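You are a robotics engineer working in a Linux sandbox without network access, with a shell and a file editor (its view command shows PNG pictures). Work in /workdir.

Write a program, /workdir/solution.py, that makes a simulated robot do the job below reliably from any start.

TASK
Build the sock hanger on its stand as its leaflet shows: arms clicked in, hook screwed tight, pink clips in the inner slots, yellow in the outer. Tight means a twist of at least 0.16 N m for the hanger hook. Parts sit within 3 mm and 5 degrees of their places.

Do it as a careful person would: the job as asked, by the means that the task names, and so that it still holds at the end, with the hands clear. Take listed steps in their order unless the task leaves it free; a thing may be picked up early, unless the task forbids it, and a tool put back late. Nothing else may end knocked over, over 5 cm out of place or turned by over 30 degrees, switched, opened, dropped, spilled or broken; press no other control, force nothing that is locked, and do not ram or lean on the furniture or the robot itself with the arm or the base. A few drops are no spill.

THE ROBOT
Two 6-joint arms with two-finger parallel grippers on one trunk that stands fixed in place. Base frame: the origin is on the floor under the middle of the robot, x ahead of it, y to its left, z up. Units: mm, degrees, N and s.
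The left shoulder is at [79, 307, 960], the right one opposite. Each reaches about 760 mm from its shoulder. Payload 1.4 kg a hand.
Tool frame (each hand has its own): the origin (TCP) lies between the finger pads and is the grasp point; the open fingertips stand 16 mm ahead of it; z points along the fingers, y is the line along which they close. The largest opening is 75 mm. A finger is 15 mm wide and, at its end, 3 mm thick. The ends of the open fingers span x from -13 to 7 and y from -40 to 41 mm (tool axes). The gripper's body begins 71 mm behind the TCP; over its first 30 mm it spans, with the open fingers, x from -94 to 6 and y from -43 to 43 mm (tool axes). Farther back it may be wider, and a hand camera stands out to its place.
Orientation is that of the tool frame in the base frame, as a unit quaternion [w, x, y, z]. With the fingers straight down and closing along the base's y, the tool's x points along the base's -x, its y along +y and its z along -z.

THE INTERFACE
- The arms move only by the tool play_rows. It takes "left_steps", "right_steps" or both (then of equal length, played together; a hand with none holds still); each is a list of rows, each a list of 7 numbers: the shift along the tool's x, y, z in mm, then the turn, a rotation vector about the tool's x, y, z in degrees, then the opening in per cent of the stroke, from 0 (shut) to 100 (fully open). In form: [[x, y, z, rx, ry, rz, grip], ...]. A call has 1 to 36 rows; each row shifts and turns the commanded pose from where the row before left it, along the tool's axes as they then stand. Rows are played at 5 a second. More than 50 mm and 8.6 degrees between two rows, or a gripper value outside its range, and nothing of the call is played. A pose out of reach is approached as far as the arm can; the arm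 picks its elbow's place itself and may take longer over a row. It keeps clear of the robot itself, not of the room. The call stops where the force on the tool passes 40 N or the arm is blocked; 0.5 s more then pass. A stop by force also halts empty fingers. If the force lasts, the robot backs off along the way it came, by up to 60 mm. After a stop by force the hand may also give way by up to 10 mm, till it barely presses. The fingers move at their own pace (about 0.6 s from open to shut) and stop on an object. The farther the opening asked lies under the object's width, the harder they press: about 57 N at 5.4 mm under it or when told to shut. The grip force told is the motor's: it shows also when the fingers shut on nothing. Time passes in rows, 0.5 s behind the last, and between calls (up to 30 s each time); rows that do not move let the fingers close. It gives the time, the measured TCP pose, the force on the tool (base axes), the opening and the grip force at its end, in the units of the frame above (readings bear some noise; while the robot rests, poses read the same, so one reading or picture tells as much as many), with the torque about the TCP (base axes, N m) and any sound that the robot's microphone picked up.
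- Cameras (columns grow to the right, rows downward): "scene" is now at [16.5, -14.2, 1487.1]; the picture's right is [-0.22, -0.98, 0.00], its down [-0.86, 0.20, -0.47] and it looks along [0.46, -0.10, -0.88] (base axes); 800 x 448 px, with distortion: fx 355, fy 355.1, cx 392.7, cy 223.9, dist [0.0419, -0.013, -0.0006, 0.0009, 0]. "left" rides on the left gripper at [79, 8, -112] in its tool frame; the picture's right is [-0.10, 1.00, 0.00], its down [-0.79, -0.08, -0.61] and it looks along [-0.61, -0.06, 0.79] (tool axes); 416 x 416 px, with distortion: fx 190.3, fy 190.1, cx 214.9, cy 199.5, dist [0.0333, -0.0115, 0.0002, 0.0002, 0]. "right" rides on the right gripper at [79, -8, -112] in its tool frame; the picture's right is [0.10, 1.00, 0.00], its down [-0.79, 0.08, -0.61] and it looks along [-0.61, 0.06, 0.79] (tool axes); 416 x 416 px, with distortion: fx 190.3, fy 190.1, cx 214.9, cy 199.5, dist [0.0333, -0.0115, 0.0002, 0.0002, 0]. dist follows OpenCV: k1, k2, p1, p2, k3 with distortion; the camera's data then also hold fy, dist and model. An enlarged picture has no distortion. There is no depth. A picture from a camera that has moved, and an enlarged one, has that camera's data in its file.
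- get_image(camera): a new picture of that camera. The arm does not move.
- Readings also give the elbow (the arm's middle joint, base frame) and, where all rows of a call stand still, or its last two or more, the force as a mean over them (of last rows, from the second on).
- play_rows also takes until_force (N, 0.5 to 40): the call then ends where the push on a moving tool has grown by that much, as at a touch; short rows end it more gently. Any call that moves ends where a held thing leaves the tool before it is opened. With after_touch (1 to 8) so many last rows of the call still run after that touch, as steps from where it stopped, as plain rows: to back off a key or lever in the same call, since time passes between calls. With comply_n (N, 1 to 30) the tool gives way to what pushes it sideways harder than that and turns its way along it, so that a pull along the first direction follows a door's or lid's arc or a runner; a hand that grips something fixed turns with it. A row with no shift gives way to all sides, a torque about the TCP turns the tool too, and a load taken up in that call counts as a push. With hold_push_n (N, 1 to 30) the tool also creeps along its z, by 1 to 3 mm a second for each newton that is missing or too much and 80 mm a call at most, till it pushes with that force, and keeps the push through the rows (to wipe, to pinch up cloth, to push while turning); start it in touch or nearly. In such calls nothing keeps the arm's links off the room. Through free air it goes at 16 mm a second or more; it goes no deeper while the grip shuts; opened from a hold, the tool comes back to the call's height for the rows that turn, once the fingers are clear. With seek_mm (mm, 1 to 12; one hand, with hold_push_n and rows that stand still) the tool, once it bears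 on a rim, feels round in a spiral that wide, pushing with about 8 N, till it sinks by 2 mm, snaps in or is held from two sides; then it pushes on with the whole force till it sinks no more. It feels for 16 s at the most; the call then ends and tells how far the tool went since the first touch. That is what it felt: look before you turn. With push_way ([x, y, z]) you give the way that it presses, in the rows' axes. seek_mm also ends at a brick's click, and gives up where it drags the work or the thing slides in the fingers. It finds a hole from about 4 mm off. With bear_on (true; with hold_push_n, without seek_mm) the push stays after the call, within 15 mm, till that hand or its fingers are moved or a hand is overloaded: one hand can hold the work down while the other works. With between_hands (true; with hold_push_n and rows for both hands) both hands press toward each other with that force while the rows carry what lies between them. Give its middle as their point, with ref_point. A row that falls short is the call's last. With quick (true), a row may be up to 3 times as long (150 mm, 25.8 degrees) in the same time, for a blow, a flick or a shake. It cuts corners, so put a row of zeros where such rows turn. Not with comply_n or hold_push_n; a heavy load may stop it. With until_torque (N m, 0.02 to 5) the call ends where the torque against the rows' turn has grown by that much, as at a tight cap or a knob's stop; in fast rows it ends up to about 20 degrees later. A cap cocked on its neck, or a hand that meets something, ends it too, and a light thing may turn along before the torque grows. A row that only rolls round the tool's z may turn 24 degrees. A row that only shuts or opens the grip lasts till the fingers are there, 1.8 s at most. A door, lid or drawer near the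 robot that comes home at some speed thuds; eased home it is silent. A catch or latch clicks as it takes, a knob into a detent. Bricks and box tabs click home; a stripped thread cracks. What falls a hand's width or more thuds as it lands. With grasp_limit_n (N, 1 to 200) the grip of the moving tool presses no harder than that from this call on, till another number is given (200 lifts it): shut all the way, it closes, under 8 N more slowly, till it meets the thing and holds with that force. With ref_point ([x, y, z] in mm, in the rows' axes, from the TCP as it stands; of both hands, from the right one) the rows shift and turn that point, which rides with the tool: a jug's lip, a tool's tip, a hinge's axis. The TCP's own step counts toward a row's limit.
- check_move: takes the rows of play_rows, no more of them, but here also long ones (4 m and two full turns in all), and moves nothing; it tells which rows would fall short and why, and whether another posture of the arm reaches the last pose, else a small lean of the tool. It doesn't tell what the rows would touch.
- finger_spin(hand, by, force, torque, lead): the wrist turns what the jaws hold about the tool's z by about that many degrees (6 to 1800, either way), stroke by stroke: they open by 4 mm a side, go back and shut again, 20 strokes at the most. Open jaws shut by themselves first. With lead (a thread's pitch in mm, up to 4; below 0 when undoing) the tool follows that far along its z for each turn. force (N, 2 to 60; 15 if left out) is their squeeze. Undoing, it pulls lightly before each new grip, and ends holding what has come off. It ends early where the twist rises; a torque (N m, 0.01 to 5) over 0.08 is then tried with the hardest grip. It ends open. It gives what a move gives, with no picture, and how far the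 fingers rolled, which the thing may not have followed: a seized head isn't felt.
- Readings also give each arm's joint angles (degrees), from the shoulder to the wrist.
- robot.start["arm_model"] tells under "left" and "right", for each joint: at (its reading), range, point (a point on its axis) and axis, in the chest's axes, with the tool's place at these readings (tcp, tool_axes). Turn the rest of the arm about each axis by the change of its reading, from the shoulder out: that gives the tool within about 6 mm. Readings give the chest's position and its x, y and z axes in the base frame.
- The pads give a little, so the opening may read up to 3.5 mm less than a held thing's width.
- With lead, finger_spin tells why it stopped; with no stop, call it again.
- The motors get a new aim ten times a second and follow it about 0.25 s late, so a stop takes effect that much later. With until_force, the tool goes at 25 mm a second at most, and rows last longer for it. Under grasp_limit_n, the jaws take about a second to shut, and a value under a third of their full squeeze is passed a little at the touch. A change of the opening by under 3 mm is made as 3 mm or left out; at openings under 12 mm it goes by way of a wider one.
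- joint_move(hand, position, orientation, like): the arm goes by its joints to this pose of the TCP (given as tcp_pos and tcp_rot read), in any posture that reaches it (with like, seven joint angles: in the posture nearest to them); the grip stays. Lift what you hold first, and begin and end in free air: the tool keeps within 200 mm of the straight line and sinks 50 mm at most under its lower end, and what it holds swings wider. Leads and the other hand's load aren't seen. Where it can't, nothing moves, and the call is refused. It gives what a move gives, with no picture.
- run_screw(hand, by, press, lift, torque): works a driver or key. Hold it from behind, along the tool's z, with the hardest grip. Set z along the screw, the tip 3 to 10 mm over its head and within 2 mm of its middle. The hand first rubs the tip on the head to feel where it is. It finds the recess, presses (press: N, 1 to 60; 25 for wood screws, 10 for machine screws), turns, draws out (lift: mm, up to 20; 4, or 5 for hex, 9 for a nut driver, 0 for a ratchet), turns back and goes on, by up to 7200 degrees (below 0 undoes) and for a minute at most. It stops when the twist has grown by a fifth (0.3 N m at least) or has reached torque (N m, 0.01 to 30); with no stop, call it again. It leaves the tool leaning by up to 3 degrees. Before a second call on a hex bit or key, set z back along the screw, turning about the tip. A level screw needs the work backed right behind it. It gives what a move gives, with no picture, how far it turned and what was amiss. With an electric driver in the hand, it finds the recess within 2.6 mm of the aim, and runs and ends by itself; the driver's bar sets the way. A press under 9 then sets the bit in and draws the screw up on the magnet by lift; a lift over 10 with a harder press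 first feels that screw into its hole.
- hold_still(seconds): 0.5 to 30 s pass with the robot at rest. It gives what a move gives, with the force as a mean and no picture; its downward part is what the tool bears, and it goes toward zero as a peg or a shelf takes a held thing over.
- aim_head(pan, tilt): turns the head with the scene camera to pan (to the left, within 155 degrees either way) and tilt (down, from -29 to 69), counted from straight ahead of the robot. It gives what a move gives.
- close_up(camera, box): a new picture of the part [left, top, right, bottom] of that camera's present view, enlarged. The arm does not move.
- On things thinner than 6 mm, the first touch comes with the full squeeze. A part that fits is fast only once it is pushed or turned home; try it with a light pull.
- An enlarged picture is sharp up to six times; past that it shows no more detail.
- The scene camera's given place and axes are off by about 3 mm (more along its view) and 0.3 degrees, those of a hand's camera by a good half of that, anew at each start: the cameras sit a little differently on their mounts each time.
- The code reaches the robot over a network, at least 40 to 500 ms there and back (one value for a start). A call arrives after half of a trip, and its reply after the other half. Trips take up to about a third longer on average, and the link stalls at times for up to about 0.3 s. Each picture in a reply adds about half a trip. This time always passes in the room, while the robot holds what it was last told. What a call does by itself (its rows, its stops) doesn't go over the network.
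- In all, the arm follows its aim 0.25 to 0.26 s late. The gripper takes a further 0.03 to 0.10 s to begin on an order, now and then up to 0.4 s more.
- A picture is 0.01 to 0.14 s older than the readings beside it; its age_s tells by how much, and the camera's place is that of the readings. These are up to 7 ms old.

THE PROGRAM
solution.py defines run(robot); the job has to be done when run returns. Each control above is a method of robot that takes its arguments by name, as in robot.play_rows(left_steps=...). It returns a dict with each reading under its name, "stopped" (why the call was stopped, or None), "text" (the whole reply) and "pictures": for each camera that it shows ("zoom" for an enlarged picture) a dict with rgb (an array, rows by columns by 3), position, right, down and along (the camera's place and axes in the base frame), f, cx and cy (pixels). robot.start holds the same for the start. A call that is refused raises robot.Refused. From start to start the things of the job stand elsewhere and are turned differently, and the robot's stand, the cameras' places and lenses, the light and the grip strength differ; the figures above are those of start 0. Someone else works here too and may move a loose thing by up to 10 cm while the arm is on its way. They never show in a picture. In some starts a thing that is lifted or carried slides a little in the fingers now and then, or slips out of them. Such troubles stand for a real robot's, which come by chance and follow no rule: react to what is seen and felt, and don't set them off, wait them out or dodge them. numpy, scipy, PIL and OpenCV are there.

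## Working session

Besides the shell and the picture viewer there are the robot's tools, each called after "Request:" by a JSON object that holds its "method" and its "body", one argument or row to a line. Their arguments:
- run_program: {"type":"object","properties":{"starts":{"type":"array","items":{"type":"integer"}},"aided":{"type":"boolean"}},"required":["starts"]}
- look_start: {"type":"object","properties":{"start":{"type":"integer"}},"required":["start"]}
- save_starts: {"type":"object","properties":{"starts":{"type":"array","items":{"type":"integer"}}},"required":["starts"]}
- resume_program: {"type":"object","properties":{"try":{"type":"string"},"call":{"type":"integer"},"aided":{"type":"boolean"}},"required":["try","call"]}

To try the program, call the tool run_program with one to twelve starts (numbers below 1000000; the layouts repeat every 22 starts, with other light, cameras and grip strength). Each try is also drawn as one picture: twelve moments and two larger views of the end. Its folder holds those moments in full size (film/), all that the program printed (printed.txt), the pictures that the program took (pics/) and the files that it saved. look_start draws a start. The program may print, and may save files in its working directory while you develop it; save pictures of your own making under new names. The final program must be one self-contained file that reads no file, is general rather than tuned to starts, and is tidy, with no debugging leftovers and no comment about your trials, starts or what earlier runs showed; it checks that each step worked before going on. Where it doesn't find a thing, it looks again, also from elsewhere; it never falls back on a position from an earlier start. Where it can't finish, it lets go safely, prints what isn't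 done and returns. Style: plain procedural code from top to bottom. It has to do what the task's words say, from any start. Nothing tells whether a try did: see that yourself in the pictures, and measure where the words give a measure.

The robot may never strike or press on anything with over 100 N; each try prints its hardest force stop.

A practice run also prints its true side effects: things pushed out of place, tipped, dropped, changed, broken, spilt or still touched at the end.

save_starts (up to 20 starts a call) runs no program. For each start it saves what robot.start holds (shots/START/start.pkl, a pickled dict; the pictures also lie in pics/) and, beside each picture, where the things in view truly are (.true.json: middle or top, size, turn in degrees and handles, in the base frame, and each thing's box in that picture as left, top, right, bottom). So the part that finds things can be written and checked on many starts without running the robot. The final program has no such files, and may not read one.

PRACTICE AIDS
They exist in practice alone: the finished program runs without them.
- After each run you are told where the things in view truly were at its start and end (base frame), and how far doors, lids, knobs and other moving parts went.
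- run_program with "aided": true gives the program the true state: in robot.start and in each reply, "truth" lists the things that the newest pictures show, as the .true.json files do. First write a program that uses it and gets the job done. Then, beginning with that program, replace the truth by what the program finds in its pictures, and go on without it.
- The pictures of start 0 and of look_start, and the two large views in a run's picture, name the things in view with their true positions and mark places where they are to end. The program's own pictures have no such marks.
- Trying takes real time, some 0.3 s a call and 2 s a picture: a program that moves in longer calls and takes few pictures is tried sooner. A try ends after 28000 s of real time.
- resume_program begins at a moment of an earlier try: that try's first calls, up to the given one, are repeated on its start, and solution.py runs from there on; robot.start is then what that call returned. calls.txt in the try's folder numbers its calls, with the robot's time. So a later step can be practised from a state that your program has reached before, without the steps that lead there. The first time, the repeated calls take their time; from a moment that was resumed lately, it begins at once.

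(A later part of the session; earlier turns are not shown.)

Request:
{"method": "run_program", "body": {
  "starts": [112,113,114,115,116,117,118,119,120,121,128,131]
}}

```text
start 112: the program ran to its end; ended at 1758 s after 1090 calls; force stops 1, the hardest at 44 N; side effects: none; picture: runs/056_start112/film.png
truly, at the start (base frame, mm): hanger arm middle [368.0, -17.0, 738.0], turned -59.0 degrees; pink hanger clip middle [344.0, -191.0, 769.0], turned -97.0 degrees; yellow hanger clip middle [339.0, -235.0, 769.0], turned -97.0 degrees; hanger arm middle [409.0, 8.0, 738.0], turned -59.0 degrees; pink hanger clip middle [383.0, -240.0, 769.0], turned -97.0 degrees; yellow hanger clip middle [388.0, -196.0, 769.0], turned -97.0 degrees; hanger arm middle [450.0, 32.0, 738.0], turned -59.0 degrees; pink hanger clip middle [432.0, -202.0, 769.0], turned -97.0 degrees; yellow hanger clip middle [426.0, -246.0, 769.0], turned -97.0 degrees; hanger arm middle [491.0, 57.0, 738.0], turned -59.0 degrees; pink hanger clip middle [470.0, -251.0, 769.0], turned -97.0 degrees; yellow hanger clip middle [475.0, -207.0, 769.0], turned -97.0 degrees; hanger arm middle [532.0, 82.0, 738.0], turned -59.0 degrees; pink hanger clip middle [519.0, -213.0, 769.0], turned -97.0 degrees; yellow hanger clip middle [514.0, -256.0, 769.0], turned -97.0 degrees; hanger arm middle [574.0, 107.0, 738.0], turned -59.0 degrees
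truly, at the end (base frame, mm): hanger arm middle [539.0, -107.0, 810.0], turned -150.0 degrees; pink hanger clip middle [671.0, -32.0, 788.0], turned -150.0 degrees; yellow hanger clip middle [605.0, 54.0, 788.0], turned -92.0 degrees; hanger arm middle [671.0, -33.0, 810.0], turned 31.0 degrees; pink hanger clip middle [540.0, -108.0, 788.0], turned -151.0 degrees; yellow hanger clip middle [714.0, -131.0, 788.0], turned -30.0 degrees; hanger arm middle [670.0, -108.0, 810.0], turned -29.0 degrees; pink hanger clip middle [604.0, 6.0, 788.0], turned -90.0 degrees; yellow hanger clip middle [713.0, -6.0, 788.0], turned -147.0 degrees; hanger arm middle [604.0, -145.0, 810.0], turned -89.0 degrees; pink hanger clip middle [606.0, -147.0, 788.0], turned -89.0 degrees; yellow hanger clip middle [498.0, -133.0, 788.0], turned -150.0 degrees; hanger arm middle [540.0, -31.0, 810.0], turned 151.0 degrees; pink hanger clip middle [671.0, -108.0, 788.0], turned -29.0 degrees; yellow hanger clip middle [497.0, -9.0, 788.0], turned -29.0 degrees; hanger arm middle [606.0, 6.0, 810.0], turned 90.0 degrees
['The sock hanger is built.']
calls 1090 real 1644 built 19

start 113: the program ran to its end; ended at 1738 s after 1108 calls; force stops 0; side effects: none; picture: runs/056_start113/film.png
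truly, at the start (base frame, mm): hanger arm middle [320.0, 313.0, 738.0], turned -117.0 degrees; pink hanger clip middle [308.0, -247.0, 769.0], turned -79.0 degrees; yellow hanger clip middle [316.0, -291.0, 769.0], turned -79.0 degrees; hanger arm middle [363.0, 291.0, 738.0], turned -117.0 degrees; pink hanger clip middle [360.0, -282.0, 769.0], turned -79.0 degrees; yellow hanger clip middle [352.0, -239.0, 769.0], turned -79.0 degrees; hanger arm middle [405.0, 269.0, 738.0], turned -117.0 degrees; pink hanger clip middle [395.0, -231.0, 769.0], turned -79.0 degrees; yellow hanger clip middle [403.0, -274.0, 769.0], turned -79.0 degrees; hanger arm middle [470.0, -55.0, 726.0], turned 122.0 degrees; pink hanger clip middle [446.0, -266.0, 769.0], turned -79.0 degrees; yellow hanger clip middle [438.0, -223.0, 769.0], turned -79.0 degrees; hanger arm middle [491.0, 225.0, 738.0], turned -117.0 degrees; pink hanger clip middle [481.0, -215.0, 769.0], turned -79.0 degrees; yellow hanger clip middle [489.0, -258.0, 769.0], turned -79.0 degrees; hanger arm middle [533.0, 203.0, 738.0], turned -117.0 degrees
truly, at the end (base frame, mm): hanger arm middle [621.0, 16.0, 810.0], turned 30.0 degrees; pink hanger clip middle [555.0, 55.0, 788.0], turned -91.0 degrees; yellow hanger clip middle [447.0, -82.0, 788.0], turned 30.0 degrees; hanger arm middle [554.0, -95.0, 810.0], turned -90.0 degrees; pink hanger clip middle [490.0, -58.0, 788.0], turned 30.0 degrees; yellow hanger clip middle [556.0, 104.0, 788.0], turned -91.0 degrees; hanger arm middle [491.0, 19.0, 810.0], turned 150.0 degrees; pink hanger clip middle [621.0, 19.0, 788.0], turned 32.0 degrees; yellow hanger clip middle [555.0, -145.0, 788.0], turned -90.0 degrees; hanger arm middle [620.0, -59.0,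 810.0], turned -30.0 degrees; pink hanger clip middle [556.0, -96.0, 788.0], turned -90.0 degrees; yellow hanger clip middle [663.0, 43.0, 788.0], turned -150.0 degrees; hanger arm middle [489.0, -57.0, 810.0], turned -150.0 degrees; pink hanger clip middle [490.0, 17.0, 788.0], turned -28.0 degrees; yellow hanger clip middle [663.0, -82.0, 788.0], turned -31.0 degrees; hanger arm middle [557.0, 56.0, 810.0], turned 90.0 degrees
['The sock hanger is built.']
calls 1108 real 1697 built 19

start 114: the program ran to its end; ended at 1995 s after 1026 calls; force stops 0; side effects: none; picture: runs/056_start114/film.png
truly, at the start (base frame, mm): hanger arm middle [309.0, 266.0, 738.0], turned -102.0 degrees; pink hanger clip middle [278.0, -187.0, 769.0], turned -89.0 degrees; yellow hanger clip middle [279.0, -231.0, 769.0], turned -89.0 degrees; hanger arm middle [356.0, 256.0, 738.0], turned -102.0 degrees; pink hanger clip middle [323.0, -230.0, 769.0], turned -89.0 degrees; yellow hanger clip middle [322.0, -186.0, 769.0], turned -89.0 degrees; hanger arm middle [403.0, 246.0, 738.0], turned -102.0 degrees; pink hanger clip middle [366.0, -185.0, 769.0], turned -89.0 degrees; yellow hanger clip middle [367.0, -229.0, 769.0], turned -89.0 degrees; hanger arm middle [450.0, 236.0, 738.0], turned -102.0 degrees; pink hanger clip middle [411.0, -228.0, 769.0], turned -89.0 degrees; yellow hanger clip middle [410.0, -184.0, 769.0], turned -89.0 degrees; hanger arm middle [497.0, 226.0, 738.0], turned -102.0 degrees; pink hanger clip middle [454.0, -183.0, 769.0], turned -89.0 degrees; yellow hanger clip middle [455.0, -227.0, 769.0], turned -89.0 degrees; hanger arm middle [544.0, 216.0, 738.0], turned -102.0 degrees
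truly, at the end (base frame, mm): hanger arm middle [506.0, 55.0, 810.0], turned 90.0 degrees; pink hanger clip middle [504.0, 55.0, 788.0], turned -90.0 degrees; yellow hanger clip middle [399.0, -85.0, 788.0], turned -149.0 degrees; hanger arm middle [505.0, -96.0, 810.0], turned -89.0 degrees; pink hanger clip middle [438.0, 16.0, 788.0], turned -28.0 degrees; yellow hanger clip middle [505.0, 104.0, 788.0], turned -91.0 degrees; hanger arm middle [440.0, 18.0, 810.0], turned 151.0 degrees; pink hanger clip middle [441.0, -60.0, 788.0], turned -148.0 degrees; yellow hanger clip middle [396.0, 39.0, 788.0], turned -29.0 degrees; hanger arm middle [571.0, 17.0, 810.0], turned 31.0 degrees; pink hanger clip middle [572.0, -56.0, 788.0], turned -30.0 degrees; yellow hanger clip middle [612.0, 44.0, 788.0], turned -149.0 degrees; hanger arm middle [440.0, -58.0, 810.0], turned -149.0 degrees; pink hanger clip middle [571.0, 20.0, 788.0], turned -149.0 degrees; yellow hanger clip middle [615.0, -80.0, 788.0], turned -29.0 degrees; hanger arm middle [571.0, -58.0, 810.0], turned -29.0 degrees
['The sock hanger is built.']
calls 1026 real 1766 built 19

start 115: the program ran to its end; ended at 2366 s after 1205 calls; force stops 0; side effects: none; picture: runs/056_start115/film.png
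truly, at the start (base frame, mm): hanger arm middle [381.0, 169.0, 738.0], turned -81.0 degrees; pink hanger clip middle [411.0, -183.0, 769.0], turned -101.0 degrees; yellow hanger clip middle [403.0, -226.0, 769.0], turned -101.0 degrees; hanger arm middle [461.0, 17.0, 726.0], turned -165.0 degrees; pink hanger clip middle [446.0, -235.0, 769.0], turned -101.0 degrees; yellow hanger clip middle [454.0, -191.0, 769.0], turned -101.0 degrees; hanger arm middle [444.0, 319.0, 726.0], turned 166.0 degrees; pink hanger clip middle [497.0, -200.0, 769.0], turned -101.0 degrees; yellow hanger clip middle [489.0, -243.0, 769.0], turned -101.0 degrees; hanger arm middle [524.0, 191.0, 738.0], turned -81.0 degrees; pink hanger clip middle [532.0, -251.0, 769.0], turned -101.0 degrees; yellow hanger clip middle [541.0, -208.0, 769.0], turned -101.0 degrees; hanger arm middle [571.0, 199.0, 738.0], turned -81.0 degrees; pink hanger clip middle [584.0, -217.0, 769.0], turned -101.0 degrees; yellow hanger clip middle [575.0, -260.0, 769.0], turned -101.0 degrees; hanger arm middle [619.0, 206.0, 738.0], turned -81.0 degrees
truly, at the end (base frame, mm): hanger arm middle [605.0, -96.0, 810.0], turned -89.0 degrees; pink hanger clip middle [671.0, 19.0, 788.0], turned -149.0 degrees; yellow hanger clip middle [713.0, 44.0, 788.0], turned -151.0 degrees; hanger arm middle [671.0, 17.0, 810.0], turned 31.0 degrees; pink hanger clip middle [604.0, 56.0, 788.0], turned -91.0 degrees; yellow hanger clip middle [713.0, -82.0, 788.0], turned -31.0 degrees; hanger arm middle [540.0, 19.0, 810.0], turned 150.0 degrees; pink hanger clip middle [672.0, -58.0, 788.0], turned -29.0 degrees; yellow hanger clip middle [605.0, 104.0, 788.0], turned -87.0 degrees; hanger arm middle [670.0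, -59.0, 810.0], turned -30.0 degrees; pink hanger clip middle [606.0, -96.0, 788.0], turned -90.0 degrees; yellow hanger clip middle [607.0, -144.0, 788.0], turned -90.0 degrees; hanger arm middle [539.0, -57.0, 810.0], turned -149.0 degrees; pink hanger clip middle [540.0, 17.0, 788.0], turned -29.0 degrees; yellow hanger clip middle [497.0, 43.0, 788.0], turned -29.0 degrees; hanger arm middle [606.0, 56.0, 810.0], turned 90.0 degrees
['pink part is not where it was seen', 'The sock hanger is built.']
calls 1205 real 2115 built 19

start 116: the program ran to its end; ended at 1540 s after 1104 calls; force stops 0; side effects: none; picture: runs/056_start116/film.png
truly, at the start (base frame, mm): hanger arm middle [256.0, 144.0, 738.0], turned -107.0 degrees; pink hanger clip middle [345.0, -268.0, 769.0], turned -99.0 degrees; yellow hanger clip middle [339.0, -312.0, 769.0], turned -99.0 degrees; hanger arm middle [302.0, 130.0, 738.0], turned -107.0 degrees; pink hanger clip middle [382.0, -318.0, 769.0], turned -99.0 degrees; yellow hanger clip middle [389.0, -275.0, 769.0], turned -99.0 degrees; hanger arm middle [426.0, 278.0, 726.0], turned 170.0 degrees; pink hanger clip middle [432.0, -282.0, 769.0], turned -99.0 degrees; yellow hanger clip middle [426.0, -325.0, 769.0], turned -99.0 degrees; hanger arm middle [393.0, 102.0, 738.0], turned -107.0 degrees; pink hanger clip middle [469.0, -332.0, 769.0], turned -99.0 degrees; yellow hanger clip middle [476.0, -288.0, 769.0], turned -99.0 degrees; hanger arm middle [439.0, 88.0, 738.0], turned -107.0 degrees; pink hanger clip middle [519.0, -295.0, 769.0], turned -99.0 degrees; yellow hanger clip middle [512.0, -339.0, 769.0], turned -99.0 degrees; hanger arm middle [485.0, 73.0, 738.0], turned -107.0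 degrees
truly, at the end (base frame, mm): hanger arm middle [504.0, -146.0, 810.0], turned -90.0 degrees; pink hanger clip middle [505.0, 6.0, 788.0], turned -89.0 degrees; yellow hanger clip middle [506.0, -196.0, 788.0], turned -91.0 degrees; hanger arm middle [440.0, -31.0, 810.0], turned 150.0 degrees; pink hanger clip middle [506.0, -147.0, 788.0], turned -91.0 degrees; yellow hanger clip middle [398.0, -132.0, 788.0], turned 29.0 degrees; hanger arm middle [439.0, -106.0, 810.0], turned -150.0 degrees; pink hanger clip middle [439.0, -33.0, 788.0], turned -29.0 degrees; yellow hanger clip middle [397.0, -9.0, 788.0], turned -30.0 degrees; hanger arm middle [570.0, -109.0, 810.0], turned -30.0 degrees; pink hanger clip middle [572.0, -108.0, 788.0], turned -31.0 degrees; yellow hanger clip middle [614.0, -132.0, 788.0], turned -30.0 degrees; hanger arm middle [507.0, 5.0, 810.0], turned 90.0 degrees; pink hanger clip middle [572.0, -32.0, 788.0], turned -149.0 degrees; yellow hanger clip middle [613.0, -8.0, 788.0], turned -151.0 degrees; hanger arm middle [572.0, -34.0, 810.0], turned 30.0 degrees
['pink part is not where it was seen', 'The sock hanger is built.']
calls 1104 real 1537 built 19

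start 117: the program ran to its end; ended at 1659 s after 1021 calls; force stops 0; side effects: none; picture: runs/056_start117/film.png
truly, at the start (base frame, mm): hanger arm middle [244.0, 93.0, 738.0], turned -41.0 degrees; pink hanger clip middle [424.0, -115.0, 769.0], turned -68.0 degrees; yellow hanger clip middle [441.0, -156.0, 769.0], turned -68.0 degrees; hanger arm middle [275.0, 129.0, 738.0], turned -41.0 degrees; pink hanger clip middle [482.0, -139.0, 769.0], turned -68.0 degrees; yellow hanger clip middle [465.0, -99.0, 769.0], turned -68.0 degrees; hanger arm middle [307.0, 165.0, 738.0], turned -41.0 degrees; pink hanger clip middle [506.0, -82.0, 769.0], turned -68.0 degrees; yellow hanger clip middle [522.0, -123.0, 769.0], turned -68.0 degrees; hanger arm middle [338.0, 201.0, 738.0], turned -41.0 degrees; pink hanger clip middle [563.0, -106.0, 769.0], turned -68.0 degrees; yellow hanger clip middle [546.0, -65.0, 769.0], turned -68.0 degrees; hanger arm middle [370.0, 237.0, 738.0], turned -41.0 degrees; pink hanger clip middle [587.0, -48.0, 769.0], turned -68.0 degrees; yellow hanger clip middle [604.0, -89.0, 769.0], turned -68.0 degrees; hanger arm middle [402.0, 273.0, 738.0], turned -41.0 degrees
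truly, at the end (base frame, mm): hanger arm middle [496.0, 150.0, 810.0], turned 135.0 degrees; pink hanger clip middle [622.0, 116.0, 788.0], turned 17.0 degrees; yellow hanger clip middle [669.0, 129.0, 788.0], turned 17.0 degrees; hanger arm middle [528.0, 23.0, 810.0], turned -104.0 degrees; pink hanger clip middle [567.0, 169.0, 788.0], turned -105.0 degrees; yellow hanger clip middle [636.0, 8.0, 788.0], turned -45.0 degrees; hanger arm middle [475.0, 77.0, 810.0], turned -165.0 degrees; pink hanger clip middle [603.0, 44.0, 788.0], turned -43.0 degrees; yellow hanger clip middle [579.0, 216.0, 788.0], turned -105.0 degrees; hanger arm middle [569.0, 168.0, 810.0], turned 75.0 degrees; pink hanger clip middle [494.0, 149.0, 788.0], turned -47.0 degrees; yellow hanger clip middle [427.0, 63.0, 788.0], turned 17.0 degrees; hanger arm middle [601.0, 42.0, 810.0], turned -44.0 degrees; pink hanger clip middle [475.0, 75.0, 788.0], turned 15.0 degrees; yellow hanger clip middle [517.0, -25.0, 788.0], turned -105.0 degrees; hanger arm middle [622.0, 114.0, 810.0], turned 15.0 degrees
['The sock hanger is built.']
calls 1021 real 1617 built 19

start 118: the program ran to its end; ended at 1764 s after 1075 calls; force stops 0; side effects: none; picture: runs/056_start118/film.png
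truly, at the start (base frame, mm): hanger arm middle [251.0, 63.0, 738.0], turned -104.0 degrees; pink hanger clip middle [376.0, -196.0, 769.0], turned -103.0 degrees; yellow hanger clip middle [366.0, -238.0, 769.0], turned -103.0 degrees; hanger arm middle [297.0, 51.0, 738.0], turned -104.0 degrees; pink hanger clip middle [408.0, -248.0, 769.0], turned -103.0 degrees; yellow hanger clip middle [419.0, -206.0, 769.0], turned -103.0 degrees; hanger arm middle [344.0, 39.0, 738.0], turned -104.0 degrees; pink hanger clip middle [461.0, -216.0, 769.0], turned -103.0 degrees; yellow hanger clip middle [451.0, -259.0, 769.0], turned -103.0 degrees; hanger arm middle [390.0, 27.0, 738.0], turned -104.0 degrees; pink hanger clip middle [494.0, -269.0, 769.0], turned -103.0 degrees; yellow hanger clip middle [504.0, -226.0, 769.0], turned -103.0 degrees; hanger arm middle [437.0, 15.0, 738.0], turned -104.0 degrees; pink hanger clip middle [547.0, -236.0, 769.0], turned -103.0 degrees; yellow hanger clip middle [537.0, -279.0, 769.0], turned -103.0 degrees; hanger arm middle [483.0, 3.0, 738.0], turned -104.0 degrees
truly, at the end (base frame, mm): hanger arm middle [439.0, -156.0, 810.0], turned -150.0 degrees; pink hanger clip middle [506.0, -197.0, 788.0], turned -91.0 degrees; yellow hanger clip middle [398.0, -57.0, 788.0], turned -31.0 degrees; hanger arm middle [441.0, -80.0, 810.0], turned 149.0 degrees; pink hanger clip middle [440.0, -82.0, 788.0], turned 148.0 degrees; yellow hanger clip middle [505.0, -244.0, 788.0], turned -89.0 degrees; hanger arm middle [503.0, -195.0, 810.0], turned -90.0 degrees; pink hanger clip middle [505.0, -43.0, 788.0], turned -89.0 degrees; yellow hanger clip middle [613.0, -182.0, 788.0], turned -31.0 degrees; hanger arm middle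 [507.0, -44.0, 810.0], turned 90.0 degrees; pink hanger clip middle [571.0, -81.0, 788.0], turned 29.0 degrees; yellow hanger clip middle [397.0, -182.0, 788.0], turned -150.0 degrees; hanger arm middle [571.0, -84.0, 810.0], turned 30.0 degrees; pink hanger clip middle [571.0, -158.0, 788.0], turned -31.0 degrees; yellow hanger clip middle [505.0, 5.0, 788.0], turned -89.0 degrees; hanger arm middle [569.0, -159.0, 810.0], turned -30.0 degrees
["hand's camera does not make out an arm's sl", 'The sock hanger is built.']
calls 1075 real 1752 built 19

start 119: the program ran to its end; ended at 1666 s after 1034 calls; force stops 0; side effects: none; picture: runs/056_start119/film.png
truly, at the start (base frame, mm): hanger arm middle [294.0, 11.0, 738.0], turned -75.0 degrees; pink hanger clip middle [345.0, -304.0, 769.0], turned -68.0 degrees; yellow hanger clip middle [362.0, -344.0, 769.0], turned -68.0 degrees; hanger arm middle [341.0, 24.0, 738.0], turned -75.0 degrees; pink hanger clip middle [402.0, -328.0, 769.0], turned -68.0 degrees; yellow hanger clip middle [386.0, -287.0, 769.0], turned -68.0 degrees; hanger arm middle [387.0, 36.0, 738.0], turned -75.0 degrees; pink hanger clip middle [427.0, -271.0, 769.0], turned -68.0 degrees; yellow hanger clip middle [443.0, -312.0, 769.0], turned -68.0 degrees; hanger arm middle [433.0, 49.0, 738.0], turned -75.0 degrees; pink hanger clip middle [484.0, -295.0, 769.0], turned -68.0 degrees; yellow hanger clip middle [468.0, -254.0, 769.0], turned -68.0 degrees; hanger arm middle [480.0, 61.0, 738.0], turned -75.0 degrees; pink hanger clip middle [509.0, -238.0, 769.0], turned -68.0 degrees; yellow hanger clip middle [525.0, -279.0, 769.0], turned -68.0 degrees; hanger arm middle [526.0, 73.0, 738.0], turned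 -75.0 degrees
truly, at the end (base frame, mm): hanger arm middle [553.0, -145.0, 810.0], turned -90.0 degrees; pink hanger clip middle [622.0, -32.0, 788.0], turned 28.0 degrees; yellow hanger clip middle [557.0, 54.0, 788.0], turned -90.0 degrees; hanger arm middle [619.0, -110.0, 810.0], turned -31.0 degrees; pink hanger clip middle [490.0, -31.0, 788.0], turned -30.0 degrees; yellow hanger clip middle [448.0, -7.0, 788.0], turned -31.0 degrees; hanger arm middle [491.0, -30.0, 810.0], turned 149.0 degrees; pink hanger clip middle [490.0, -108.0, 788.0], turned 29.0 degrees; yellow hanger clip middle [664.0, -133.0, 788.0], turned -32.0 degrees; hanger arm middle [558.0, 5.0, 810.0], turned 89.0 degrees; pink hanger clip middle [556.0, 6.0, 788.0], turned -90.0 degrees; yellow hanger clip middle [556.0, -195.0, 788.0], turned -90.0 degrees; hanger arm middle [489.0, -106.0, 810.0], turned -150.0 degrees; pink hanger clip middle [556.0, -147.0, 788.0], turned -89.0 degrees; yellow hanger clip middle [664.0, -8.0, 788.0], turned -151.0 degrees; hanger arm middle [622.0, -34.0, 810.0], turned 30.0 degrees
['The sock hanger is built.']
calls 1034 real 1593 built 19

start 120: the program ran to its end; ended at 1878 s after 1185 calls; force stops 0; side effects: none; picture: runs/056_start120/film.png
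truly, at the start (base frame, mm): hanger arm middle [447.0, 164.0, 738.0], turned -125.0 degrees; pink hanger clip middle [421.0, -89.0, 769.0], turned -160.0 degrees; yellow hanger clip middle [380.0, -105.0, 769.0], turned -160.0 degrees; hanger arm middle [486.0, 136.0, 738.0], turned -125.0 degrees; pink hanger clip middle [395.0, -146.0, 769.0], turned -160.0 degrees; yellow hanger clip middle [437.0, -131.0, 769.0], turned -160.0 degrees; hanger arm middle [526.0, 109.0, 738.0], turned -125.0 degrees; pink hanger clip middle [452.0, -172.0, 769.0], turned -160.0 degrees; yellow hanger clip middle [411.0, -187.0, 769.0], turned -160.0 degrees; hanger arm middle [565.0, 82.0, 738.0], turned -125.0 degrees; pink hanger clip middle [426.0, -228.0, 769.0], turned -160.0 degrees; yellow hanger clip middle [467.0, -213.0, 769.0], turned -160.0 degrees; hanger arm middle [605.0, 55.0, 738.0], turned -125.0 degrees; pink hanger clip middle [483.0, -254.0, 769.0], turned -160.0 degrees; yellow hanger clip middle [441.0, -270.0, 769.0], turned -160.0 degrees; hanger arm middle [644.0, 27.0, 738.0], turned -125.0 degrees
truly, at the end (base frame, mm): hanger arm middle [448.0, -102.0, 810.0], turned 164.0 degrees; pink hanger clip middle [539.0, -197.0, 788.0], turned 104.0 degrees; yellow hanger clip middle [400.0, -90.0, 788.0], turned 164.0 degrees; hanger arm middle [592.0, -145.0, 810.0], turned -16.0 degrees; pink hanger clip middle [447.0, -102.0, 788.0], turned 164.0 degrees; yellow hanger clip middle [640.0, -156.0, 788.0], turned 164.0 degrees; hanger arm middle [465.0, -175.0, 810.0], turned -136.0 degrees; pink hanger clip middle [501.0, -50.0, 788.0], turned 105.0 degrees; yellow hanger clip middle [431.0, -210.0, 788.0], turned -137.0 degrees; hanger arm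 middle [537.0, -197.0, 810.0], turned -75.0 degrees; pink hanger clip middle [465.0, -176.0, 788.0], turned 43.0 degrees; yellow hanger clip middle [488.0, -2.0, 788.0], turned -73.0 degrees; hanger arm middle [502.0, -50.0, 810.0], turned 105.0 degrees; pink hanger clip middle [575.0, -70.0, 788.0], turned -134.0 degrees; yellow hanger clip middle [552.0, -244.0, 788.0], turned -76.0 degrees; hanger arm middle [575.0, -72.0, 810.0], turned 44.0 degrees
['The sock hanger is built.']
calls 1185 real 2042 built 19

start 121: the program ran to its end; ended at 2895 s after 1513 calls; force stops 0; side effects: none; picture: runs/056_start121/film.png
truly, at the start (base frame, mm): hanger arm middle [346.0, 235.0, 738.0], turned -100.0 degrees; pink hanger clip middle [455.0, -251.0, 769.0], turned -81.0 degrees; yellow hanger clip middle [461.0, -294.0, 769.0], turned -81.0 degrees; hanger arm middle [393.0, 227.0, 738.0], turned -100.0 degrees; pink hanger clip middle [505.0, -287.0, 769.0], turned -81.0 degrees; yellow hanger clip middle [498.0, -244.0, 769.0], turned -81.0 degrees; hanger arm middle [403.0, 61.0, 726.0], turned 14.0 degrees; pink hanger clip middle [542.0, -237.0, 769.0], turned -81.0 degrees; yellow hanger clip middle [548.0, -281.0, 769.0], turned -81.0 degrees; hanger arm middle [488.0, 210.0, 738.0], turned -100.0 degrees; pink hanger clip middle [592.0, -274.0, 769.0], turned -81.0 degrees; yellow hanger clip middle [585.0, -230.0, 769.0], turned -81.0 degrees; hanger arm middle [535.0, 202.0, 738.0], turned -100.0 degrees; pink hanger clip middle [629.0, -224.0, 769.0], turned -81.0 degrees; yellow hanger clip middle [635.0, -267.0, 769.0], turned -81.0 degrees; hanger arm middle [582.0, 194.0, 738.0], turned -100.0 degrees
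truly, at the end (base frame, mm): hanger arm middle [538.0, -55.0, 810.0], turned -152.0 degrees; pink hanger clip middle [671.0, 18.0, 788.0], turned -152.0 degrees; yellow hanger clip middle [714.0, 43.0, 788.0], turned 32.0 degrees; hanger arm middle [604.0, -95.0, 810.0], turned -90.0 degrees; pink hanger clip middle [603.0, -96.0, 788.0], turned -94.0 degrees; yellow hanger clip middle [498.0, 43.0, 788.0], turned -32.0 degrees; hanger arm middle [671.0, 16.0, 810.0], turned 30.0 degrees; pink hanger clip middle [606.0, 56.0, 788.0], turned -91.0 degrees; yellow hanger clip middle [713.0, -83.0, 788.0], turned -29.0 degrees; hanger arm middle [670.0, -59.0, 810.0], turned -30.0 degrees; pink hanger clip middle [539.0, 19.0, 788.0], turned -37.0 degrees; yellow hanger clip middle [606.0, 105.0, 788.0], turned -91.0 degrees; hanger arm middle [607.0, 56.0, 810.0], turned 90.0 degrees; pink hanger clip middle [671.0, -59.0, 788.0], turned -30.0 degrees; yellow hanger clip middle [606.0, -145.0, 788.0], turned -91.0 degrees; hanger arm middle [541.0, 19.0, 810.0], turned 150.0 degrees
['Setback: a part slipped out of the left hand', 'Setback: a part slipped out of the left hand', 'Setback: a clip did not get into its slot: N', 'yellow part is not where it was seen', 'yellow part is not where it was seen', 'The sock hanger is built.']
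calls 1513 real 2624 built 19

start 128: the program ran to its end; ended at 2005 s after 1276 calls; force stops 1, the hardest at 43 N; side effects: none; picture: runs/056_start128/film.png
truly, at the start (base frame, mm): hanger arm middle [338.0, 192.0, 738.0], turned -95.0 degrees; pink hanger clip middle [354.0, -254.0, 769.0], turned -78.0 degrees; yellow hanger clip middle [363.0, -297.0, 769.0], turned -78.0 degrees; hanger arm middle [386.0, 188.0, 738.0], turned -95.0 degrees; pink hanger clip middle [406.0, -288.0, 769.0], turned -78.0 degrees; yellow hanger clip middle [397.0, -245.0, 769.0], turned -78.0 degrees; hanger arm middle [442.0, 9.0, 726.0], turned -161.0 degrees; pink hanger clip middle [440.0, -236.0, 769.0], turned -78.0 degrees; yellow hanger clip middle [449.0, -279.0, 769.0], turned -78.0 degrees; hanger arm middle [482.0, 179.0, 738.0], turned -95.0 degrees; pink hanger clip middle [492.0, -269.0, 769.0], turned -78.0 degrees; yellow hanger clip middle [483.0, -226.0, 769.0], turned -78.0 degrees; hanger arm middle [529.0, 174.0, 738.0], turned -95.0 degrees; pink hanger clip middle [526.0, -217.0, 769.0], turned -78.0 degrees; yellow hanger clip middle [535.0, -260.0, 769.0], turned -78.0 degrees; hanger arm middle [577.0, 170.0, 738.0], turned -95.0 degrees
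truly, at the end (base frame, mm): hanger arm middle [539.0, -106.0, 810.0], turned -150.0 degrees; pink hanger clip middle [671.0, -31.0, 788.0], turned -150.0 degrees; yellow hanger clip middle [497.0, -132.0, 788.0], turned 30.0 degrees; hanger arm middle [603.0, -145.0, 810.0], turned -91.0 degrees; pink hanger clip middle [540.0, -108.0, 788.0], turned -151.0 degrees; yellow hanger clip middle [605.0, 55.0, 788.0], turned -91.0 degrees; hanger arm middle [607.0, 6.0, 810.0], turned 89.0 degrees; pink hanger clip middle [605.0, 6.0, 788.0], turned -91.0 degrees; yellow hanger clip middle [497.0, -8.0, 788.0], turned -30.0 degrees; hanger arm middle [540.0, -30.0, 810.0], turned 150.0 degrees; pink hanger clip middle [605.0, -146.0, 788.0], turned -91.0 degrees; yellow hanger clip middle [714.0, -132.0, 788.0], turned -31.0 degrees; hanger arm middle [671.0, -34.0, 810.0], turned 30.0 degrees; pink hanger clip middle [671.0, -107.0, 788.0], turned -31.0 degrees; yellow hanger clip middle [604.0, -194.0, 788.0], turned -91.0 degrees; hanger arm middle [669.0, -109.0, 810.0], turned -30.0 degrees
['arm part is not where it was seen', 'arm part is not where it was seen', 'fingers did not get the arm part', 'The sock hanger is built.']
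calls 1276 real 2025 built 19

start 131: the program ran to its end; ended at 2067 s after 1212 calls; force stops 0; side effects: none; picture: runs/056_start131/film.png
truly, at the start (base frame, mm): hanger arm middle [345.0, 65.0, 738.0], turned -87.0 degrees; pink hanger clip middle [432.0, -229.0, 769.0], turned -101.0 degrees; yellow hanger clip middle [424.0, -272.0, 769.0], turned -101.0 degrees; hanger arm middle [393.0, 68.0, 738.0], turned -87.0 degrees; pink hanger clip middle [467.0, -281.0, 769.0], turned -101.0 degrees; yellow hanger clip middle [476.0, -237.0, 769.0], turned -101.0 degrees; hanger arm middle [441.0, 71.0, 738.0], turned -87.0 degrees; pink hanger clip middle [519.0, -245.0, 769.0], turned -101.0 degrees; yellow hanger clip middle [511.0, -289.0, 769.0], turned -101.0 degrees; hanger arm middle [489.0, 74.0, 738.0], turned -87.0 degrees; pink hanger clip middle [554.0, -297.0, 769.0], turned -101.0 degrees; yellow hanger clip middle [562.0, -254.0, 769.0], turned -101.0 degrees; hanger arm middle [537.0, 76.0, 738.0], turned -87.0 degrees; pink hanger clip middle [605.0, -262.0, 769.0], turned -101.0 degrees; yellow hanger clip middle [597.0, -305.0, 769.0], turned -101.0 degrees; hanger arm middle [619.0, 295.0, 726.0], turned 9.0 degrees
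truly, at the end (base frame, mm): hanger arm middle [538.0, -106.0, 810.0], turned -150.0 degrees; pink hanger clip middle [670.0, -108.0, 788.0], turned -31.0 degrees; yellow hanger clip middle [713.0, -8.0, 788.0], turned -150.0 degrees; hanger arm middle [603.0, -145.0, 810.0], turned -90.0 degrees; pink hanger clip middle [671.0, -33.0, 788.0], turned -151.0 degrees; yellow hanger clip middle [712.0, -133.0, 788.0], turned -31.0 degrees; hanger arm middle [671.0, -34.0, 810.0], turned 30.0 degrees; pink hanger clip middle [539.0, -33.0, 788.0], turned -30.0 degrees; yellow hanger clip middle [607.0, 55.0, 788.0], turned -92.0 degrees; hanger arm middle [608.0, 5.0, 810.0], turned 88.0 degrees; pink hanger clip middle [605.0, -147.0, 788.0], turned -90.0 degrees; yellow hanger clip middle [606.0, -194.0, 788.0], turned -90.0 degrees; hanger arm middle [540.0, -31.0, 810.0], turned 150.0 degrees; pink hanger clip middle [540.0, -108.0, 788.0], turned -150.0 degrees; yellow hanger clip middle [497.0, -8.0, 788.0], turned -30.0 degrees; hanger arm middle [669.0, -110.0, 810.0], turned -31.0 degrees
['Setback: a clip did not get into its slot: N', 'part sits so in the fingers that the hand c', 'The sock hanger is built.']
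calls 1212 real 1953 built 19
```

```bash
cd /workdir; grep -n -E '^[0-9.]+ (arm|hook|pink|yellow|fetch|rake)|^seat|Setback|^survey|straighten' runs/056_start121/log.txt | cut -c1-190
```

```text
22:survey [('arm', [331.0, 52.0, 732.0], 5), ('arm', [360.0, 317.0, 738.0], 0), ('arm', [411.0, 314.0, 732.0], 5), ('arm', [507.0, 298.0, 732.0], 5), ('arm', [598.0, 277.0, 738.0], 1), ('arm
26:74.0 arm table [550. 285. 738.] left -> pocket ('arm', 1)  9 -90 46 [6.2, 8.8, 0.1, 0.2, 6.9, 6.3]
43:165.1 arm table [331.  52. 732.] left -> pocket ('arm', 5)   -30 50 [0.2, 6.3]
47:Setback: a part slipped out of the left hand
69:survey [('arm', [329.0, 51.0, 733.0], 5), ('arm', [503.0, 293.0, 737.0], 1), ('arm', [598.0, 277.0, 738.0], 1), ('arm', [360.0, 317.0, 738.0], 0), ('arm', [411.0, 314.0, 732.0], 5), ('hoo
73:198.0 arm table [411. 314. 732.] left -> pocket ('arm', 5)   -31 45 [0.2, 9.2]
77:Setback: a part slipped out of the left hand
99:survey [('arm', [329.0, 51.0, 733.0], 5), ('arm', [503.0, 293.0, 737.0], 1), ('arm', [598.0, 277.0, 738.0], 1), ('arm', [360.0, 317.0, 738.0], 0), ('arm', [408.0, 312.0, 738.0], 1), ('hoo
103:248.4 arm table [503. 293. 737.] left -> pocket ('arm', 5)   -31 45 [0.2, 10.1]
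121:330.0 arm table [360. 317. 738.] right -> pocket ('arm', 3)   29 45 [0.2]
141:401.0 arm table [329.  51. 733.] right -> pocket ('arm', 0)   29 45 [6.2, 1.2, 6.0]
159:456.5 arm table [408. 312. 738.] right -> pocket ('arm', 4)  5 89 50 [1.2, 6.0]
189:545.9 arm table [598. 277. 738.] left -> table None via  -120 1 [11.6]
201:589.7 arm table [498. 166. 734.] left -> pocket ('arm', 2)   -30 35 [1.1]
238:survey [('hook', [724.0, 298.0, 741.0], 102)] 12 built 6 twist -1.0
242:664.9 hook table [724. 298. 741.] left -> table None via  -150 55 [10.9]
254:738.0 hook table [417.  -2. 719.] right -> stud ('hook', 0)   59 45 [0.2]
470:survey [] 12 built 7 twist 0.5
474:1307.2 pink hole [ 456. -243.  802.] left -> slot ('pink', 0)   -74 75 [8.9, 0.4, 0.1, 0.0, 0.0, 1.3]
490:Setback: a clip did not get into its slot: None
509:survey [('pink', [359.0, 94.0, 727.0], 91)] 11 built 7 twist 2.1
513:1405.4 pink table [359.  94. 727.] left -> slot ('pink', 0)   -73 85 [12.2, 6.0, 0.1, 0.0, 0.0, 2.3]
531:seat [ 0.3   3.18 -0.13  0.34  0.13  1.02] -3.2 0.86 290 3.0
533:1497.1 pink hole [ 543. -229.  802.] left -> slot ('pink', 1)   -57 70 [6.0, 0.1, 0.0, 0.0, 2.3]
551:seat [ 0.29 -0.3   0.71 -0.78  1.69 -0.09] -0.3 0.82 268 5.1
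553:1562.0 pink hole [ 630. -215.  802.] right -> slot ('pink', 5)   50 55 [0.1, 0.0, 0.0, 4.4]
574:seat [ 0.5  -0.26 -0.77  3.21 -0.4  -0.75] 0.3 0.77 264 5.2
576:1625.1 pink hole [ 593. -265.  802.] right -> slot ('pink', 2)   65 40 [0.1, 0.0, 0.0]
596:seat [ 0.17 -0.82  1.12 -1.21 -0.09  3.22] -0.8 0.82 300 4.4
598:1682.4 pink hole [ 507. -279.  802.] right -> slot ('pink', 4)   10 35 [0.0, 0.0]
616:seat [-0.68  0.32  0.8  -1.55 -0.18 -0.2 ] -0.3 0.93 300 6.7
618:1736.7 pink hole [ 680. -251.  802.] right -> slot ('pink', 3)   -33 45 [1.2]
636:seat [ 1.04 -0.4   1.01 -0.53 -0.43 -0.24] 0.4 0.87 359 6.2
653:survey [] 6 built 13 twist 5.3
657:1810.4 yellow hole [ 550. -272.  802.] right -> slot ('yellow', 3) via  -4 25 [10.3, 1.6, 0.0, 0.0, 0.0, 1.6]
676:seat [ 0.68 -0.57  0.14  1.69  1.65  1.27] -0.6 0.83 291 5.0
678:1886.9 yellow slot [505. -84. 818.] left -> slot ('yellow', 0)   -55 75 [3.3, 0.1, 0.0, 0.0, 0.0, 5.6]
702:seat [0.73 2.07 0.28 2.21 0.2  5.02] -2.1 0.86 230 4.3
704:1964.2 yellow slot [710.  61. 819.] left -> slot ('yellow', 3) via  -1 80 [3.7, 3.5, 10.5, 3.5, 3.6, 12.0]
738:seat [-0.81  2.12  0.26  1.75  0.36  7.53] 0.4 0.9 215 5.8
740:2056.3 yellow slot [504. -87. 819.] right -> slot ('yellow', 5)   21 55 [3.3, 0.1, 0.0, 0.0, 0.0, 1.7]
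766:seat [ 0.77  0.11  0.89  1.32 -1.86 -0.36] 0.1 0.85 339 6.9
768:2134.6 yellow hole [ 500. -236.  802.] right -> slot ('yellow', 3) via  -3 25 [10.2, 1.6, 0.0, 0.0, 0.0]
786:seat [ 0.43 -0.5   0.8   1.71  1.44  0.93] -0.5 0.87 285 6.2
788:2201.8 yellow slot [506. -86. 818.] left -> slot ('yellow', 0)   -54 75 [3.2, 0.0, 0.0, 0.0, 0.0]
812:seat [-0.72  1.93  0.33  2.46  0.26  4.77] -1.9 0.86 224 4.7
814:2273.1 yellow slot [708.  61. 819.] left -> slot ('yellow', 3) via  0 80 [3.6, 3.5, 10.5, 3.5, 3.7]
846:seat [-0.79 -2.27  0.6  -4.26 -1.68 -2.73] -1.8 0.54 214 6.1
848:2359.2 yellow slot [506. -86. 818.] right -> slot ('yellow', 2)   41 30 [3.2, 0.0, 0.0, 0.0, 0.0]
852:Setback: the yellow part is not where it was seen
871:survey [] 4 built 14 twist 5.5
875:2388.7 yellow slot [506. -85. 818.] left -> slot ('yellow', 2)   -9 35 [3.2, 0.0, 0.0, 0.0, 0.0]
878:Setback: the yellow part is not where it was seen
897:survey [] 4 built 14 twist 5.5
901:2421.5 yellow slot [506. -85. 818.] left -> slot ('yellow', 2)   11 35 [3.2, 0.0, 0.0, 0.0, 0.0]
924:seat [ 0.04  1.69  1.31  1.8  -0.46 -1.04] -1.7 0.85 333 4.5
926:2493.6 yellow hole [ 465. -288.  798.] right -> slot ('yellow', 3) via  70 25 [10.2, 2.0, 0.0, 0.0]
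946:seat [ 1.19 -0.42  0.06 -1.29  2.18 -0.36] -0.4 0.75 299 2.6
948:2564.3 yellow slot [502. -80. 818.] left -> slot ('yellow', 0)   -57 80 [3.6, 0.1, 0.0, 0.0]
971:seat [0.71 2.08 0.26 0.53 0.31 0.92] -2.1 0.79 218 4.9
973:2645.0 yellow hole [ 589. -223.  799.] left -> slot ('yellow', 1)   -40 75 [2.4, 0.0, 0.0]
991:seat [-0.96 -1.14  0.22 -0.75  0.97  0.57] -1.2 0.88 259 4.9
993:2702.8 yellow hole [ 639. -259.  799.] right -> slot ('yellow', 4)   -20 35 [0.0, 0.0]
1012:seat [ 0.35  0.18  0.82 -1.55  0.54 -0.75] -0.2 0.91 306 6.0
1014:2766.8 yellow hole [ 675. -209.  799.] right -> slot ('yellow', 3)   -39 45 [0.2]
1033:seat [-0.56  0.89  0.16 -1.9  -0.85 -0.94] -0.9 0.82 343 4.7
1056:survey [] 0 built 19 twist 5.2
1061:straighten 5.50304688102865
1063:straighten 1.7069247233099598
1065:straighten 0.2448513020588522
1088:survey [] 0 built 19 twist -0.1
```

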